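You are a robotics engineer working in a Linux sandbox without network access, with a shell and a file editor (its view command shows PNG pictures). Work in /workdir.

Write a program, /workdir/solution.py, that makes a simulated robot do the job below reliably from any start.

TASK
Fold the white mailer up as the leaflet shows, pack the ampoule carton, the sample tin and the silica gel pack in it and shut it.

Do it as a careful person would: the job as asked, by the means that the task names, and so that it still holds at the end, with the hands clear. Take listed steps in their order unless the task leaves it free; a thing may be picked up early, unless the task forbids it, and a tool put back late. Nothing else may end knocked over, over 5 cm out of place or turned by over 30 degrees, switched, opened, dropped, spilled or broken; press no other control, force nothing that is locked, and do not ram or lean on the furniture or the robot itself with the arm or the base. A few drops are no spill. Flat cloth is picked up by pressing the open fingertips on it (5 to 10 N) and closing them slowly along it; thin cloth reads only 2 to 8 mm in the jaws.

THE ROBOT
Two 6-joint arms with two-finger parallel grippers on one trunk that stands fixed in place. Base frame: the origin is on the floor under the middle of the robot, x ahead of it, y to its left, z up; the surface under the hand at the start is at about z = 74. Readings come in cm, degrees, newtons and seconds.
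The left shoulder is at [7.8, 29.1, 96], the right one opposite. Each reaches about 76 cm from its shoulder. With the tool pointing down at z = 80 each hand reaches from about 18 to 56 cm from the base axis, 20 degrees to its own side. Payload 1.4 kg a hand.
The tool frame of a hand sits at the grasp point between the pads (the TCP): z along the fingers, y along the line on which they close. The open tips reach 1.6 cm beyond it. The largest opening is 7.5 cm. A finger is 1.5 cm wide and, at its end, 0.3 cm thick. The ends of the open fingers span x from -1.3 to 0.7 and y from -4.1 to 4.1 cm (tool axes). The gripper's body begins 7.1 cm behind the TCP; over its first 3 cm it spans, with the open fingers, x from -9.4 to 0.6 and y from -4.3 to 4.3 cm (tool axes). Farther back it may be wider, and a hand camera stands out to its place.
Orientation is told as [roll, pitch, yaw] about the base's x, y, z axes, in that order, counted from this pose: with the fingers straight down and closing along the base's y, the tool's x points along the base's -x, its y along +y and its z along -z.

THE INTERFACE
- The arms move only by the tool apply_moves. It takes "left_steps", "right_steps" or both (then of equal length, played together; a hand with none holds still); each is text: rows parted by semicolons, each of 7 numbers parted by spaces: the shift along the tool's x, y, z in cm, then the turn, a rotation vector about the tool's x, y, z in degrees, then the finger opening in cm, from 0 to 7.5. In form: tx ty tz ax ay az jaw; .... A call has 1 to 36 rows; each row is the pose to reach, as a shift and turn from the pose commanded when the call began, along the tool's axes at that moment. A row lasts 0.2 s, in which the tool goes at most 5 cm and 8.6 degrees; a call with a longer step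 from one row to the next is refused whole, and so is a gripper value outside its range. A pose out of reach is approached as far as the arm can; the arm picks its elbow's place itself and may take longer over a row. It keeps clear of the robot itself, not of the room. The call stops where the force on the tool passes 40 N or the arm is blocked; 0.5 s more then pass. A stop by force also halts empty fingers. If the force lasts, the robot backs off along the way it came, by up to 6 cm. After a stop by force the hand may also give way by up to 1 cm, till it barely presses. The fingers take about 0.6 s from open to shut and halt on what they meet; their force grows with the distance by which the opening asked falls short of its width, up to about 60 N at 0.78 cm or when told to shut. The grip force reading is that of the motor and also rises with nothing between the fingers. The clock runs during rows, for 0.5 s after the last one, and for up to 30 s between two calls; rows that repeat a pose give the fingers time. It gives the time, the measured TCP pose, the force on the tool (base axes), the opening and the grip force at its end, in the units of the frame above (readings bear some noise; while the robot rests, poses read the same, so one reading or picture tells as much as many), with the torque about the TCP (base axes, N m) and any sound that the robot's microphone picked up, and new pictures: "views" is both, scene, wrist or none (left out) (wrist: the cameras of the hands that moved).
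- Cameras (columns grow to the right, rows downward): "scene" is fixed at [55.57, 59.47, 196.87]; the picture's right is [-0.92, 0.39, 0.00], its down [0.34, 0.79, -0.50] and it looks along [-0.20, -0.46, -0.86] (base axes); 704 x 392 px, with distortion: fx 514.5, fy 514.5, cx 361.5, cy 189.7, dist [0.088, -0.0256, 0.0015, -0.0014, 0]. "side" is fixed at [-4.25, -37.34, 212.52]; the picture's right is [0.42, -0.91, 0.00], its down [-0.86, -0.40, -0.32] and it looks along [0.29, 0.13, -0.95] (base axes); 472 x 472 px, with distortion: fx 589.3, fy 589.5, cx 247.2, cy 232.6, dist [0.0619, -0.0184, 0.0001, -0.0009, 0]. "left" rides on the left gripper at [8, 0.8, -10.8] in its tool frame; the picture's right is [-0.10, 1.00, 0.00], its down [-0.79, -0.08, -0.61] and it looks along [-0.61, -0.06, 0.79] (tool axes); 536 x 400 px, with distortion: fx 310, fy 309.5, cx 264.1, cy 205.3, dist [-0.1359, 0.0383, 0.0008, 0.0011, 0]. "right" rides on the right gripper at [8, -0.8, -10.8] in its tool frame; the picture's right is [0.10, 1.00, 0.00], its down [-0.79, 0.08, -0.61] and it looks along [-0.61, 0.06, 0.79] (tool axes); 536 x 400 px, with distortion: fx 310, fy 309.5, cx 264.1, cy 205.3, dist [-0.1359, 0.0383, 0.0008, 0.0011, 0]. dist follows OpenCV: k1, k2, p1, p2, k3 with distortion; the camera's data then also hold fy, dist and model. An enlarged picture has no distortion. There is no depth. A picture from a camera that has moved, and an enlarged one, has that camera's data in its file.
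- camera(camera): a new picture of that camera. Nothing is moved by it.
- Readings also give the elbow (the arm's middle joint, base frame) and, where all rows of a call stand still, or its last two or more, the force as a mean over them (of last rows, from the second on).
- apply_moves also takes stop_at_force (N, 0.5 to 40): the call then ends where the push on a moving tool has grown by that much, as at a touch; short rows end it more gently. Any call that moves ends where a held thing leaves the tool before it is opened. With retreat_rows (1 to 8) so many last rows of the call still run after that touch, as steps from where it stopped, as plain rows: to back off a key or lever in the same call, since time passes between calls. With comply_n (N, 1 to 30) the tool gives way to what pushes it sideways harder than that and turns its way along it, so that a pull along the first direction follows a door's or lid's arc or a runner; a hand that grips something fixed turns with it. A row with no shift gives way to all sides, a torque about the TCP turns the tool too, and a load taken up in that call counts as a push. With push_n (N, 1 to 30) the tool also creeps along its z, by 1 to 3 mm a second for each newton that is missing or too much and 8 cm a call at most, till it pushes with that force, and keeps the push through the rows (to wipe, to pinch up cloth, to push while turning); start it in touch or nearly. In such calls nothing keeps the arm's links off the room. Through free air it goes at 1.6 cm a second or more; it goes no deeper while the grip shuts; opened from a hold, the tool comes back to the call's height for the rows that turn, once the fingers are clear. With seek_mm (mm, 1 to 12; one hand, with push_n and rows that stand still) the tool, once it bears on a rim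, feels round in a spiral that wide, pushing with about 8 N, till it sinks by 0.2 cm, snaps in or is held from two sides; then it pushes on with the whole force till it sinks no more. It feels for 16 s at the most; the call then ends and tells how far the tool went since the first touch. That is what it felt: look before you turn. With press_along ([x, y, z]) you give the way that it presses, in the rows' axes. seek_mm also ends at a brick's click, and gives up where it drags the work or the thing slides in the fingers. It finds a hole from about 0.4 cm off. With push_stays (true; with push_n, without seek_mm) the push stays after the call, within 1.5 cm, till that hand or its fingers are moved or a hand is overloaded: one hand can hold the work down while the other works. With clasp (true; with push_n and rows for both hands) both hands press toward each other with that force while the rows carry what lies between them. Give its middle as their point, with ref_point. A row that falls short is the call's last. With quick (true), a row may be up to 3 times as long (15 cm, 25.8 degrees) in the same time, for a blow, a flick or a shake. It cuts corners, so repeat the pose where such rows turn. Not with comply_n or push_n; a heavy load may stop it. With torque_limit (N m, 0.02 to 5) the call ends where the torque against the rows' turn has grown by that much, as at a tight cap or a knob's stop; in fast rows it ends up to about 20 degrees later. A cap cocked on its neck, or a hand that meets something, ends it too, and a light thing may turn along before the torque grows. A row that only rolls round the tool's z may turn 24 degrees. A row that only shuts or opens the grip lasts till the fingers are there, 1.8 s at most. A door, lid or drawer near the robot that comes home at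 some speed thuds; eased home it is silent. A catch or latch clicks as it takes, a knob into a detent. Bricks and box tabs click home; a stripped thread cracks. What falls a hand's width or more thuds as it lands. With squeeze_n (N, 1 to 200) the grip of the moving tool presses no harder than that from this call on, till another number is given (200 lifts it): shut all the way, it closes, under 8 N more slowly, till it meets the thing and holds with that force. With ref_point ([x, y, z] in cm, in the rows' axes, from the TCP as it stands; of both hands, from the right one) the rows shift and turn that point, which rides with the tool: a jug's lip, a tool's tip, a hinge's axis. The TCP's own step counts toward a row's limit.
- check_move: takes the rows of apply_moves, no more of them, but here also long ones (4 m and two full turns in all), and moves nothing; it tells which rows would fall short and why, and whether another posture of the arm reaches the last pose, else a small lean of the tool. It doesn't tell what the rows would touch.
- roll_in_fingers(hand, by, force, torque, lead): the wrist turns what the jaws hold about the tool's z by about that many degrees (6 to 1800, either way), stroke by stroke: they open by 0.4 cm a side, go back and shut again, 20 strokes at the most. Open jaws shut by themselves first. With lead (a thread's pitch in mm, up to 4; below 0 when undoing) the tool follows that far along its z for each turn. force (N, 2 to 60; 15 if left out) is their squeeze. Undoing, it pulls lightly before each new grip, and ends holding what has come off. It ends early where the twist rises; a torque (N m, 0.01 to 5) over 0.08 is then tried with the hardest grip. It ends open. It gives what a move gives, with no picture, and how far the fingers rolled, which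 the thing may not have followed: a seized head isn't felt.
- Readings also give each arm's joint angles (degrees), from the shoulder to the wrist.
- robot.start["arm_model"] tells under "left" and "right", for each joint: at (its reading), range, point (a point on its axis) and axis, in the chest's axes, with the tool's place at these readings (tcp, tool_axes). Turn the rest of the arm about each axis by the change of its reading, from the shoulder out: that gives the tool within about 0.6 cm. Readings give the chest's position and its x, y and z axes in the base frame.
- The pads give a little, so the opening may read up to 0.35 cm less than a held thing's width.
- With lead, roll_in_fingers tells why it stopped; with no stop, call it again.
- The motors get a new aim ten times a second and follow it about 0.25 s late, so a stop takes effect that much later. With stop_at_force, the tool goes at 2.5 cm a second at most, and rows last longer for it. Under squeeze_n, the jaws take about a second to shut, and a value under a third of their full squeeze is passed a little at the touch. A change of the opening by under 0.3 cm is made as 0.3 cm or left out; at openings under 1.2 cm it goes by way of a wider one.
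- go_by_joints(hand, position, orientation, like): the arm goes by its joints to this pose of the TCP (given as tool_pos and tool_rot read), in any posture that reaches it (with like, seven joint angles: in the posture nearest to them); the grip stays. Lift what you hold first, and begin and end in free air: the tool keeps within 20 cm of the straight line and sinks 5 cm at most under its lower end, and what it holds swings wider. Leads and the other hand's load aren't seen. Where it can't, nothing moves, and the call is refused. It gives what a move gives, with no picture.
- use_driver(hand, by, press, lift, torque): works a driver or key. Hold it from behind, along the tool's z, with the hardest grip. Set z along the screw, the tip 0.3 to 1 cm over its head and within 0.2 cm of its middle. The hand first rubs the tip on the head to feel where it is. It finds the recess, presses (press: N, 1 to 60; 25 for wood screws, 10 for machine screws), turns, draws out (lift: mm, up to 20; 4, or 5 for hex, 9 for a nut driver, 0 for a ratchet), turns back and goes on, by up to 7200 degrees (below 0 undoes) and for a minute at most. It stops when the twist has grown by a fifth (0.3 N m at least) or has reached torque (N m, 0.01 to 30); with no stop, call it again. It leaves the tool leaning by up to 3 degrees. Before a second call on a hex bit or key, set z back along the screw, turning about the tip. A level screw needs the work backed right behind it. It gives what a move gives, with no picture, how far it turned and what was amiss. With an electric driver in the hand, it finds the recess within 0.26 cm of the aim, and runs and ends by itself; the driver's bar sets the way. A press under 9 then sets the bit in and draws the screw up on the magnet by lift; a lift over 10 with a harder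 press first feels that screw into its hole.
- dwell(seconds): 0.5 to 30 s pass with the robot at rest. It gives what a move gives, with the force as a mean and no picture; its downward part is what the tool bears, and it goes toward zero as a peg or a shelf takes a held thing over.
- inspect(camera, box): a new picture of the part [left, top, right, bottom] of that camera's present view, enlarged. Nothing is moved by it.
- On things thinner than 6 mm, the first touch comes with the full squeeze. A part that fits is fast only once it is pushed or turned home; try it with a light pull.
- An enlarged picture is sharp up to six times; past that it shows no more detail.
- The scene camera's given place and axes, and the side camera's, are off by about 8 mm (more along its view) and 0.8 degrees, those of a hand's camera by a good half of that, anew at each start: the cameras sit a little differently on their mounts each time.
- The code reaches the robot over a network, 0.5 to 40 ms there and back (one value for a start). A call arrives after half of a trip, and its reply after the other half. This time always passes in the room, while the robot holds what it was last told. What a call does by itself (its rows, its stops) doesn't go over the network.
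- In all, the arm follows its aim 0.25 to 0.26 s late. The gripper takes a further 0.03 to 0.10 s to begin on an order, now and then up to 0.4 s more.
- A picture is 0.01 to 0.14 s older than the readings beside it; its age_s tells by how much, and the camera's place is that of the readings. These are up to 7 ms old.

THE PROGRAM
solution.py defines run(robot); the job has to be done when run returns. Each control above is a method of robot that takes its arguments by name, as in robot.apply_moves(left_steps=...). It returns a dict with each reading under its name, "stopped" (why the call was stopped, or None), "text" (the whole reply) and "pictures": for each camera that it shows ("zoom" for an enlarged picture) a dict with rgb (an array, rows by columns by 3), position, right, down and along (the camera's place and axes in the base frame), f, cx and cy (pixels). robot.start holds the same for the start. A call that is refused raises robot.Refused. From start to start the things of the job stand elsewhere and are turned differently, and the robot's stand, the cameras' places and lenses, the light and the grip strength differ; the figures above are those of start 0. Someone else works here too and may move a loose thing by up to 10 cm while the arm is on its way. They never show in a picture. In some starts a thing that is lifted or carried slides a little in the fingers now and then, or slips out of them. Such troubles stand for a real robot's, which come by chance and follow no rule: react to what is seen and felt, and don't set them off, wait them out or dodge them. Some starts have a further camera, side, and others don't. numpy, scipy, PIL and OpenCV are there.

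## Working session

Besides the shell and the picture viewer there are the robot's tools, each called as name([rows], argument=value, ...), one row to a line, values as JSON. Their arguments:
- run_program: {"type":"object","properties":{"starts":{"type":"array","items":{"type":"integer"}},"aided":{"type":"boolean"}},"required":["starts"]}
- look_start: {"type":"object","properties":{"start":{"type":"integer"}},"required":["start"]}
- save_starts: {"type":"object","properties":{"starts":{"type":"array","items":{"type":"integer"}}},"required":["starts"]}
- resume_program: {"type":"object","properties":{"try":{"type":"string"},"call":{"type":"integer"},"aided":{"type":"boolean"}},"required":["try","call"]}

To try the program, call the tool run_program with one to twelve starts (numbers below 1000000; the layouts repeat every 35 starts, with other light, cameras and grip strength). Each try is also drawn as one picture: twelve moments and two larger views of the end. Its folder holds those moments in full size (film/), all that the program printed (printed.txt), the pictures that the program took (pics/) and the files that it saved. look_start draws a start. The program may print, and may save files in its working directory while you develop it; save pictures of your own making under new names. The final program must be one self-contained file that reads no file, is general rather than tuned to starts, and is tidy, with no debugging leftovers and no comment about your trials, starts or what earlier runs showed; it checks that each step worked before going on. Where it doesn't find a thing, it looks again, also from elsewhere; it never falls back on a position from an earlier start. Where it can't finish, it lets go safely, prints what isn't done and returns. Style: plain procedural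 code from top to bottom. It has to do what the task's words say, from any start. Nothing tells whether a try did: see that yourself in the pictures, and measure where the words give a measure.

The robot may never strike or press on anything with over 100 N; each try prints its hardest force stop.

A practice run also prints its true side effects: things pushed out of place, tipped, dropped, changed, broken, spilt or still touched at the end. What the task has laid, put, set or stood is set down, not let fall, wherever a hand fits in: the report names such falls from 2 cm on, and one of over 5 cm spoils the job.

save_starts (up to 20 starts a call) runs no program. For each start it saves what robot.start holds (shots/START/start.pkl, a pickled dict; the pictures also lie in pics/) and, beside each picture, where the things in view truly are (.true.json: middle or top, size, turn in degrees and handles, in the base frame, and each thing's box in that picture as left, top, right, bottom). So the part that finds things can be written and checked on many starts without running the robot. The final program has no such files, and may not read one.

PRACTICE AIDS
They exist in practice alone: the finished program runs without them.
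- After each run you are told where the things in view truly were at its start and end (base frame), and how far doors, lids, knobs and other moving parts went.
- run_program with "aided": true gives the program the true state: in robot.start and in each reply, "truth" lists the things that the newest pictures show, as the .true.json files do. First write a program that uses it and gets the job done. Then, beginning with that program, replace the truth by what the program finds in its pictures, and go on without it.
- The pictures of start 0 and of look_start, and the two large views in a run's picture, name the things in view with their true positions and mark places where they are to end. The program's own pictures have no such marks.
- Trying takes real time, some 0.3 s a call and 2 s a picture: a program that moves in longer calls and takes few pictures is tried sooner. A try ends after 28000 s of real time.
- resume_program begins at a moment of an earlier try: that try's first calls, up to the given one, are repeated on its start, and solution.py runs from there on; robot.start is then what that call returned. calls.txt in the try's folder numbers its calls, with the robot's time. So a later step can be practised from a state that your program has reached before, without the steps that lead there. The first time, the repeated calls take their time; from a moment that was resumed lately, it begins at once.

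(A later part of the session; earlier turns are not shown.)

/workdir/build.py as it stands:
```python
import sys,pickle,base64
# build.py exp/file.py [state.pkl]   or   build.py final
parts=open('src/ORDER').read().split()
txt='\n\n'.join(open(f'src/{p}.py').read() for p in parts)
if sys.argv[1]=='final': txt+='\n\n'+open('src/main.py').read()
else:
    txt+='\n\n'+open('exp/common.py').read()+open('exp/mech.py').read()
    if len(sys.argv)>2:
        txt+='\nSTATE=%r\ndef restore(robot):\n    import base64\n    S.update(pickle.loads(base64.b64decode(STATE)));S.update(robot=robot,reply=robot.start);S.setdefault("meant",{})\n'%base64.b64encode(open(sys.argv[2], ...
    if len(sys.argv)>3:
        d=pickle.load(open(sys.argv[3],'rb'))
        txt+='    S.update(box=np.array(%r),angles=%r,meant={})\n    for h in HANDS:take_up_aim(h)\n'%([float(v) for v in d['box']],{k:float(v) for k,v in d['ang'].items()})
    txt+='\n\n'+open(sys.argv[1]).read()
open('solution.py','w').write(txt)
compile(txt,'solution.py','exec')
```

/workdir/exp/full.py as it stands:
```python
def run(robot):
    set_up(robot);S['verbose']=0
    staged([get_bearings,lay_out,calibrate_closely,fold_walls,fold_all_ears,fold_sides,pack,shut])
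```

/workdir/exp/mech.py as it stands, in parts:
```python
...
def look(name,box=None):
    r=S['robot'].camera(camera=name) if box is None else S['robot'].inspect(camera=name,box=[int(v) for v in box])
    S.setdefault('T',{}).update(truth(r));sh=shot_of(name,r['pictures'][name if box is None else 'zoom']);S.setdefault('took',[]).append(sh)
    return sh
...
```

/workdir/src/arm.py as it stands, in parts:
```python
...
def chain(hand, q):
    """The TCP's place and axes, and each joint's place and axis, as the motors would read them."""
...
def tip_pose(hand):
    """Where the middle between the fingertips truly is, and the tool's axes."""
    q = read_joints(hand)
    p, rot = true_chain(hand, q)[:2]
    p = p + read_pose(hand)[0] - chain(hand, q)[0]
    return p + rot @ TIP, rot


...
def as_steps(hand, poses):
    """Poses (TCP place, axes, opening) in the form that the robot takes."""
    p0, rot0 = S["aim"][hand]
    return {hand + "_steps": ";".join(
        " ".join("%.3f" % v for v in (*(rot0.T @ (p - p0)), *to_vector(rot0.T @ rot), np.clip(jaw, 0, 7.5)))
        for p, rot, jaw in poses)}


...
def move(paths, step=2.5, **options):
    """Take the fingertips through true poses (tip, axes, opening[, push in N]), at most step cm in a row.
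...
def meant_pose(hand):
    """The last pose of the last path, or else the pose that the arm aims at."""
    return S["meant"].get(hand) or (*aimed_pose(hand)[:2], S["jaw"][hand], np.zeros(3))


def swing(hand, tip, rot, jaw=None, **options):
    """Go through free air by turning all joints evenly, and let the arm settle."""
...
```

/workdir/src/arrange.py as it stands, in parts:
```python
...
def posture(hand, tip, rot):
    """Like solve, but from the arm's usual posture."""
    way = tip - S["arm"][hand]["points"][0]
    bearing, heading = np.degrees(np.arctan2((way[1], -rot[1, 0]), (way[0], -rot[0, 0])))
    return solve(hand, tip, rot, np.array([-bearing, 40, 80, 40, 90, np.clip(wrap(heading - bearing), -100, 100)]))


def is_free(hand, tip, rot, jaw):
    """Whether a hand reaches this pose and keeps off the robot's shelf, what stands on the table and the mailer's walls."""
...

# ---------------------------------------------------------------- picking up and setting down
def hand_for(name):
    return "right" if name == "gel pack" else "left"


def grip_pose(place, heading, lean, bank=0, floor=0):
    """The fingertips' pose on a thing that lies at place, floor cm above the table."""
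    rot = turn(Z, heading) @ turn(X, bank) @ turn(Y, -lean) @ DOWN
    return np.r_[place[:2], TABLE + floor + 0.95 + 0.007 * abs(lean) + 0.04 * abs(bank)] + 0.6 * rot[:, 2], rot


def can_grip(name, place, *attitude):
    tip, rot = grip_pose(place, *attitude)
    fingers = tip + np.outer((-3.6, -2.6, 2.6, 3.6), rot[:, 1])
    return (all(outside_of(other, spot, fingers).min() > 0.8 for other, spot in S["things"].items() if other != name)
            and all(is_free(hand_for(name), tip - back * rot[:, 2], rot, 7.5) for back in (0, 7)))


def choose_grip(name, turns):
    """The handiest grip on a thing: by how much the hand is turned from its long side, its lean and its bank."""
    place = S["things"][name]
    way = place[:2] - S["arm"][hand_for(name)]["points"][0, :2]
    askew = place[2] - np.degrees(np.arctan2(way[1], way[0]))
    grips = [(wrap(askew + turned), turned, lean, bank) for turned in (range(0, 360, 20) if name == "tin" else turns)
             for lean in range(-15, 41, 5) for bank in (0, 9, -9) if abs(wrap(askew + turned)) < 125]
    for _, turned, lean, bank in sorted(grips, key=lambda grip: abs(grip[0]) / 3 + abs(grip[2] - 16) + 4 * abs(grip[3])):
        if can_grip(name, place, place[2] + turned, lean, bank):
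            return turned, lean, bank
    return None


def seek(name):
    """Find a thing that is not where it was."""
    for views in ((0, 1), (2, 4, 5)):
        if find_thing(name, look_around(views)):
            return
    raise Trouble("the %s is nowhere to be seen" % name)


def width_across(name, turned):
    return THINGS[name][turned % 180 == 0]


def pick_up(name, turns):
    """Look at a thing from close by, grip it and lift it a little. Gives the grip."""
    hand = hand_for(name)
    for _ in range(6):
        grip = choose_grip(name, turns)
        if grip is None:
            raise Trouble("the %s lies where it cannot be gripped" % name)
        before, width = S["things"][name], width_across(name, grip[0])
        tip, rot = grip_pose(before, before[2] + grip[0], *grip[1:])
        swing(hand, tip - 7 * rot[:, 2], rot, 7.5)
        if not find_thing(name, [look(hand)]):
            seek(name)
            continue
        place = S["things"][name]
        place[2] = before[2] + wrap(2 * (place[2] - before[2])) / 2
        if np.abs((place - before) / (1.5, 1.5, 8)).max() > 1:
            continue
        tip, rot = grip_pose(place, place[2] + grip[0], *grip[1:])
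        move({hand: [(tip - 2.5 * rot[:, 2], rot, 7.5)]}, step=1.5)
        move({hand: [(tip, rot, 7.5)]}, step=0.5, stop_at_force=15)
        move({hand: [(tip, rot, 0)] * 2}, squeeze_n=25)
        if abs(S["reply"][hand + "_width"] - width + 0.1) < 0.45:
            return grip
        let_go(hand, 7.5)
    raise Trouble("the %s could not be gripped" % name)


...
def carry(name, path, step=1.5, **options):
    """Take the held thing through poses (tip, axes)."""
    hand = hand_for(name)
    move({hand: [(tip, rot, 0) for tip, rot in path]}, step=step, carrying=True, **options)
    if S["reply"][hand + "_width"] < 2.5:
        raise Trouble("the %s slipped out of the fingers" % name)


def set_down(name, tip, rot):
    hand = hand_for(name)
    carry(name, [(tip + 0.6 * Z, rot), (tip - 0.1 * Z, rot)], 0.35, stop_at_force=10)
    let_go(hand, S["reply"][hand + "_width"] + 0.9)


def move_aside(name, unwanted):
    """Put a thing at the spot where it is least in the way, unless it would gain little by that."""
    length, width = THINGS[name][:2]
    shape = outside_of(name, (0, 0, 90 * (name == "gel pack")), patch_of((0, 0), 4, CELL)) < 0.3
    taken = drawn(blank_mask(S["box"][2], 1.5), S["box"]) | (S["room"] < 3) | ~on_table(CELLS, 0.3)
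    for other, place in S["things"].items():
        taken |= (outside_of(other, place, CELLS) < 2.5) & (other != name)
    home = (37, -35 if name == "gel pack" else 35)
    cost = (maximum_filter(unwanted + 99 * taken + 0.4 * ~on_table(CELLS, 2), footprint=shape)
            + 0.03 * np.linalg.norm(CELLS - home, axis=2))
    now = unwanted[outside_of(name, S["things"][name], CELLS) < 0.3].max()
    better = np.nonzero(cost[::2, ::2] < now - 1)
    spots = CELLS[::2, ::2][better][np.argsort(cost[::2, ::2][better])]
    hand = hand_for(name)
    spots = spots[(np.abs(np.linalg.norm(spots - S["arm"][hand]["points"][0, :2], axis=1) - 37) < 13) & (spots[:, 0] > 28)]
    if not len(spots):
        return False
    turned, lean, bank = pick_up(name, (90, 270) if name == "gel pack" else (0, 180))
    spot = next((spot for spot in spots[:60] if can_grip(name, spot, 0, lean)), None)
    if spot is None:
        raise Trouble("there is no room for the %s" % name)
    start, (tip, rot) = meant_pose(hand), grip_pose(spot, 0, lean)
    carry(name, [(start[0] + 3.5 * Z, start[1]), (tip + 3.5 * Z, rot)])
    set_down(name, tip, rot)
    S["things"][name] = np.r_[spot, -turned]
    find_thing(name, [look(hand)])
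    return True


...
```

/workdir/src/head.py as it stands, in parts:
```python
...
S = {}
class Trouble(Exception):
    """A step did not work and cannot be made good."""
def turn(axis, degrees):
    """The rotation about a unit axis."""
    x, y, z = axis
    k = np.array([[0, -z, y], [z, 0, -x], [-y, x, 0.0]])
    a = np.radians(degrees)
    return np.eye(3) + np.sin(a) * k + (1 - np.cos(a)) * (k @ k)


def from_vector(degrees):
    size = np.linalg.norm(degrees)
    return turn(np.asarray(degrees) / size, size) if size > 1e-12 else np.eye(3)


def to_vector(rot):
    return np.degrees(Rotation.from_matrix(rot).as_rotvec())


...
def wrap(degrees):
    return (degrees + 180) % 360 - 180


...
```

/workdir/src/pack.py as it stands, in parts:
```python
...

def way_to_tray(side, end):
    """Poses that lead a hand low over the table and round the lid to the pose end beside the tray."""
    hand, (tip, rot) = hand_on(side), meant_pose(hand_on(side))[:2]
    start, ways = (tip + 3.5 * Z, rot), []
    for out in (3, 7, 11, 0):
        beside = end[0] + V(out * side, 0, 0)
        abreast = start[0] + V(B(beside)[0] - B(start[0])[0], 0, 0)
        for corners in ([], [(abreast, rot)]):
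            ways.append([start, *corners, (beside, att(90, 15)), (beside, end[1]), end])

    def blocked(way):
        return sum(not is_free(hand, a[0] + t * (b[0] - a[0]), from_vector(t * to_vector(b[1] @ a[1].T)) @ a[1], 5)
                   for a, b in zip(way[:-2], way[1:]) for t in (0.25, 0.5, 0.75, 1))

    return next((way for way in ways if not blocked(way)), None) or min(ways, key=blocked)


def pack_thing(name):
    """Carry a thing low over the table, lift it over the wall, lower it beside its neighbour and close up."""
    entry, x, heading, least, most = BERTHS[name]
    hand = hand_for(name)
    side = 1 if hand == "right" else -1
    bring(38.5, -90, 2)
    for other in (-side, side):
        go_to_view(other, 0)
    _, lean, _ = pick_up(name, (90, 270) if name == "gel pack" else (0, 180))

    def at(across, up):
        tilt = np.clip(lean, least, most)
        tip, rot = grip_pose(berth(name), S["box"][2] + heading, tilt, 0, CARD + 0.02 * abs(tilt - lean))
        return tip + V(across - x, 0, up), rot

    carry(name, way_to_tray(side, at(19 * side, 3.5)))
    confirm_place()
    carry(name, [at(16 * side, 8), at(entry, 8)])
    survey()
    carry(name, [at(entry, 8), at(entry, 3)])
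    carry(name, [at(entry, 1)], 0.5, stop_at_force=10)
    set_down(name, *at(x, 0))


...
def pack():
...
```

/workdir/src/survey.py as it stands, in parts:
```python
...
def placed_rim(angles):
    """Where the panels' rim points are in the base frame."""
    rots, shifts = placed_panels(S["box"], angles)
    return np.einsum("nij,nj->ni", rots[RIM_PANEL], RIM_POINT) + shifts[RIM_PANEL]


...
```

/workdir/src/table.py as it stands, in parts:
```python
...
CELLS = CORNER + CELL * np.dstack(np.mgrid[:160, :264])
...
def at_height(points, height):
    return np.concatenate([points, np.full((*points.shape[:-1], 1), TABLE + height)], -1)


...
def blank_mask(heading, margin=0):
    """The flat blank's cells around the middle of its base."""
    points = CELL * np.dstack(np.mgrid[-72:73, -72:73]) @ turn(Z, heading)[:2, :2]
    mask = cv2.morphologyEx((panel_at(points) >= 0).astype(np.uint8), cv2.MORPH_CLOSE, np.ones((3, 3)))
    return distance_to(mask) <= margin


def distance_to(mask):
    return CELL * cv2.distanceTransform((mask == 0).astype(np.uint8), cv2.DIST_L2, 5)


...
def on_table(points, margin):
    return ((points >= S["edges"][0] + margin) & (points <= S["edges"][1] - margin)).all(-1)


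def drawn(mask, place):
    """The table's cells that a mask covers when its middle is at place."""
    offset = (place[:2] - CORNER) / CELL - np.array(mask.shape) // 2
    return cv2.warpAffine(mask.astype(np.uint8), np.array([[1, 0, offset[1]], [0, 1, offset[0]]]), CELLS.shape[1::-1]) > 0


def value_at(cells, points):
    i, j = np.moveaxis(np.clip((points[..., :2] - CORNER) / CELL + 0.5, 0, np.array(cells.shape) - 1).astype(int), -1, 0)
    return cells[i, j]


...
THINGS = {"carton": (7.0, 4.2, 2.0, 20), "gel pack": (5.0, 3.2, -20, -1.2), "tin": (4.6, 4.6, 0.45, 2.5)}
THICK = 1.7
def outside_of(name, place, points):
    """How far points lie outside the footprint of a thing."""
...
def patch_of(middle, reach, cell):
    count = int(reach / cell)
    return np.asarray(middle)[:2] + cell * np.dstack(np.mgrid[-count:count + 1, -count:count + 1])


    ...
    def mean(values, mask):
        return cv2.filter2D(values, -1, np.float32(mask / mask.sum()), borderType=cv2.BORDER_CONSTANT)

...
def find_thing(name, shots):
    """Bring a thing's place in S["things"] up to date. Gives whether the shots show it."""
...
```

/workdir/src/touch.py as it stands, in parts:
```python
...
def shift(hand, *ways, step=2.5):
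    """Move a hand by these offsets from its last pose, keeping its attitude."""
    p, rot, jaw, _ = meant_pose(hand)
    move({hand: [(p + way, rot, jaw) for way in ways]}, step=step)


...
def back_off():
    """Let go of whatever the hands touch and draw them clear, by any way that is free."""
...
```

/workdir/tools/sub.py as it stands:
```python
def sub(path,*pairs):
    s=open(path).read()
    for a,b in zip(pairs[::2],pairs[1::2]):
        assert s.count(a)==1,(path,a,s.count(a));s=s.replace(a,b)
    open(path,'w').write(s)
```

```bash
cd /workdir; cat > tmp/ed.py <<'E'
exec(open('tools/sub.py').read())
sub('src/arrange.py','''    return (all(outside_of(other, spot, fingers).min() > 0.8 for other, spot in S["things"].items() if other != name)
            and all(is_free(hand_for(name), tip - back * rot[:, 2], rot, 7.5) for back in (0, 7)))
''','''    return (all(outside_of(other, spot, fingers).min() > 0.8 for other, spot in S["things"].items() if other != name)
            and all(is_free(hand_for(name), tip - back * rot[:, 2], rot, 7.5) for back in (0, 7))
            and robot_allows(hand_for(name), tip - 0.8 * X, rot))
''','''# ---------------------------------------------------------------- picking up and setting down
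''','''def robot_allows(hand, tip, rot):
    pose = chain(hand, posture(hand, tip, rot)[0])[:2]
    return "robot's body" not in S["robot"].check_move(**as_steps(hand, [(*pose, 7.5)]))["text"]


# ---------------------------------------------------------------- picking up and setting down
''','''def width_across(name, turned):
    return THINGS[name][turned % 180 == 0]
''','''def crowded(name):
    """The table's cells where there is no room for this thing because of others, of what stands about or of the edge."""
    others = [outside_of(other, place, CELLS) < 2.5 for other, place in S["things"].items() if other != name]
    return np.any([*others, S["room"] < 3, ~on_table(CELLS, 0.3)], 0)


def stretch_over(cells, corners):
    """How many cm of a way lead over the marked cells."""
    return sum(value_at(cells, np.linspace(a, b, 20)).mean() * np.linalg.norm((b - a)[:2]) for a, b in zip(corners, corners[1:]))


def coax(name):
    """Press the shut fingers on a thing that cannot be gripped where it lies, and slide it to where there is more room."""
    hand, place = hand_for(name), S["things"][name][:2]
    rim = placed_rim(S["angles"])[::3, :2]
    taken = crowded(name) | (CELLS[..., 0] < 21) | (np.linalg.norm(CELLS[:, :, None] - rim, axis=3).min(2) < 4)
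    goals = place + np.array([4.5 * turn(Z, way)[:2, 0] for way in range(0, 360, 20)])
    reach = np.linalg.norm(goals - S["arm"][hand]["points"][0, :2], axis=1)
    goal = goals[(np.minimum(value_at(distance_to(taken), goals), 6) - value_at(distance_to(~taken), goals)
                  - 0.3 * (np.abs(reach - 37) - 10).clip(0)).argmax()]
    for lean in (10, 20, 0, 30, -10, 40, 50):
        for heading in (0, -30, 30, -60, 60):
            rot = grip_pose(place, heading, lean)[1]
            start, end = at_height(np.array([place, goal]), THICK)
            if all(is_free(hand, tip, rot, 0) and robot_allows(hand, tip - 0.8 * X, rot) for tip in (start, end)):
                swing(hand, start + 7 * Z, rot, 0)
                move({hand: [(start + Z, rot, 0)]}, step=1.5)
                move({hand: [(start, rot, 0), (start, rot, 0, -7 * Z), (end, rot, 0, -7 * Z)]}, step=0.4)
                shift(hand, 0 * Z, 7 * Z, step=1.5)
                return seek(name)
    raise Trouble("the %s lies out of reach" % name)
''','''        if grip is None:
            raise Trouble("the %s lies where it cannot be gripped" % name)
        before, width = S["things"][name], width_across(name, grip[0])
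''','''        if grip is None:
            coax(name)
            continue
        before, width = S["things"][name], THINGS[name][grip[0] % 180 == 0]
''','''        move({hand: [(tip, rot, 0)] * 2}, squeeze_n=25)
        if abs(S["reply"][hand + "_width"] - width + 0.1) < 0.45:
            return grip
''','''        if tip_pose(hand)[0][2] < tip[2] + 0.6:
            move({hand: [(tip, rot, 0)] * 2}, squeeze_n=25)
            if abs(S["reply"][hand + "_width"] - width + 0.1) < 0.45 and S["reply"][hand + "_finger_force"] > 10:
                return grip
''','''    for _ in range(6):
        grip = choose_grip''','''    for _ in range(8):
        grip = choose_grip''','''    taken = drawn(blank_mask(S["box"][2], 1.5), S["box"]) | (S["room"] < 3) | ~on_table(CELLS, 0.3)
    for other, place in S["things"].items():
        taken |= (outside_of(other, place, CELLS) < 2.5) & (other != name)
''','''    taken = drawn(blank_mask(S["box"][2], 1.5), S["box"]) | crowded(name)
''','''    length, width = THINGS[name][:2]
    shape =''','''    shape =''','''    spots = spots[(np.abs(np.linalg.norm(spots - S["arm"][hand]["points"][0, :2], axis=1) - 37) < 13) & (spots[:, 0] > 28)]
    if not len(spots):
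        return False
    turned, lean, bank = pick_up(name, (90, 270) if name == "gel pack" else (0, 180))
    spot = next((spot for spot in spots[:60] if can_grip(name, spot, 0, lean)), None)
    if spot is None:
        raise Trouble("there is no room for the %s" % name)
    start, (tip, rot) = meant_pose(hand), grip_pose(spot, 0, lean)
    carry(name, [(start[0] + 3.5 * Z, start[1]), (tip + 3.5 * Z, rot)])
    set_down(name, tip, rot)
    S["things"][name] = np.r_[spot, -turned]
    find_thing(name, [look(hand)])
    return True
''','''    spots = in_easy_reach(hand_for(name), spots)
    if not len(spots):
        return False
    try:
        put_at(name, spots, taken)
    except Trouble as trouble:
        print("moving the %s aside: %s" % (name, trouble))
        back_off()
        seek(name)
    return True
''','''    hand = hand_for(name)
    spots = in_easy''','''    spots = in_easy''','''def move_aside(name, unwanted):''','''def in_easy_reach(hand, spots):
    return spots[(np.abs(np.linalg.norm(spots - S["arm"][hand]["points"][0, :2], axis=1) - 37) < 13) & (spots[:, 0] > 28)]


def put_at(name, spots, taken):
    """Put a thing at the first of these spots that suits the grip, carrying it over bare table where that can be done."""
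    hand = hand_for(name)
    turned, lean, _ = pick_up(name)
    spot = next((spot for spot in spots[:60] if can_grip(name, spot, 0, lean)), None)
    if spot is None:
        raise Trouble("there is no room for the %s" % name)
    (start, first), (tip, rot) = meant_pose(hand)[:2], grip_pose(spot, 0, lean)
    middle = (start + tip)[:2] / 2
    corner = min([middle, *in_easy_reach(hand, patch_of(middle, 10, 2).reshape(-1, 2))],
                 key=lambda corner: stretch_over(taken + 0.25, [start[:2], corner, tip[:2]]))
    halfway = from_vector(to_vector(rot @ first.T) / 2) @ first
    carry(name, [(start + 3.5 * Z, first), (np.r_[corner, tip[2] + 3.5], halfway), (tip + 3.5 * Z, rot)])
    set_down(name, tip, rot)
    S["things"][name] = np.r_[spot, -turned]
    find_thing(name, [look(hand)])


def move_aside(name, unwanted):''','''def choose_grip(name, turns):''','''def choose_grip(name):''',
'''    grips = [(wrap(askew + turned), turned, lean, bank) for turned in (range(0, 360, 20) if name == "tin" else turns)
''','''    turns = {"carton": (0, 180), "gel pack": (90, 270), "tin": range(0, 360, 20)}[name]
    grips = [(wrap(askew + turned), turned, lean, bank) for turned in turns
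''','def pick_up(name, turns):','def pick_up(name):','choose_grip(name, turns)','choose_grip(name)')
sub('src/pack.py','''pick_up(name, (90, 270) if name == "gel pack" else (0, 180))''','pick_up(name)',
'''def way_to_tray(side, end):
    """Poses that lead a hand low over the table and round the lid to the pose end beside the tray."""
''','''def way_to_tray(name, side, end):
    """Poses that lead a held thing low over the table and round the lid to the pose end beside the tray."""
''','''    return next((way for way in ways if not blocked(way)), None) or min(ways, key=blocked)
''','''    taken = crowded(name)
    ways.sort(key=lambda way: stretch_over(taken, [tip for tip, _ in way[:-1]]) // 3)
    return next((way for way in ways if not blocked(way)), None) or min(ways, key=blocked)
''','way_to_tray(side, at(','way_to_tray(name, side, at(')
E
python3 tmp/ed.py; sed -n '/^def move_aside/,/^# ---/p' src/arrange.py; python3 build.py exp/full.py
```

```text
def move_aside(name, unwanted):
    """Put a thing at the spot where it is least in the way, unless it would gain little by that."""
    shape = outside_of(name, (0, 0, 90 * (name == "gel pack")), patch_of((0, 0), 4, CELL)) < 0.3
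    taken = drawn(blank_mask(S["box"][2], 1.5), S["box"]) | crowded(name)
    home = (37, -35 if name == "gel pack" else 35)
    cost = (maximum_filter(unwanted + 99 * taken + 0.4 * ~on_table(CELLS, 2), footprint=shape)
            + 0.03 * np.linalg.norm(CELLS - home, axis=2))
    now = unwanted[outside_of(name, S["things"][name], CELLS) < 0.3].max()
    better = np.nonzero(cost[::2, ::2] < now - 1)
    spots = CELLS[::2, ::2][better][np.argsort(cost[::2, ::2][better])]
    spots = in_easy_reach(hand_for(name), spots)
    if not len(spots):
        return False
    try:
        put_at(name, spots, taken)
    except Trouble as trouble:
        print("moving the %s aside: %s" % (name, trouble))
        back_off()
        seek(name)
    return True


# ---------------------------------------------------------------- sliding the blank to where it can be folded
```

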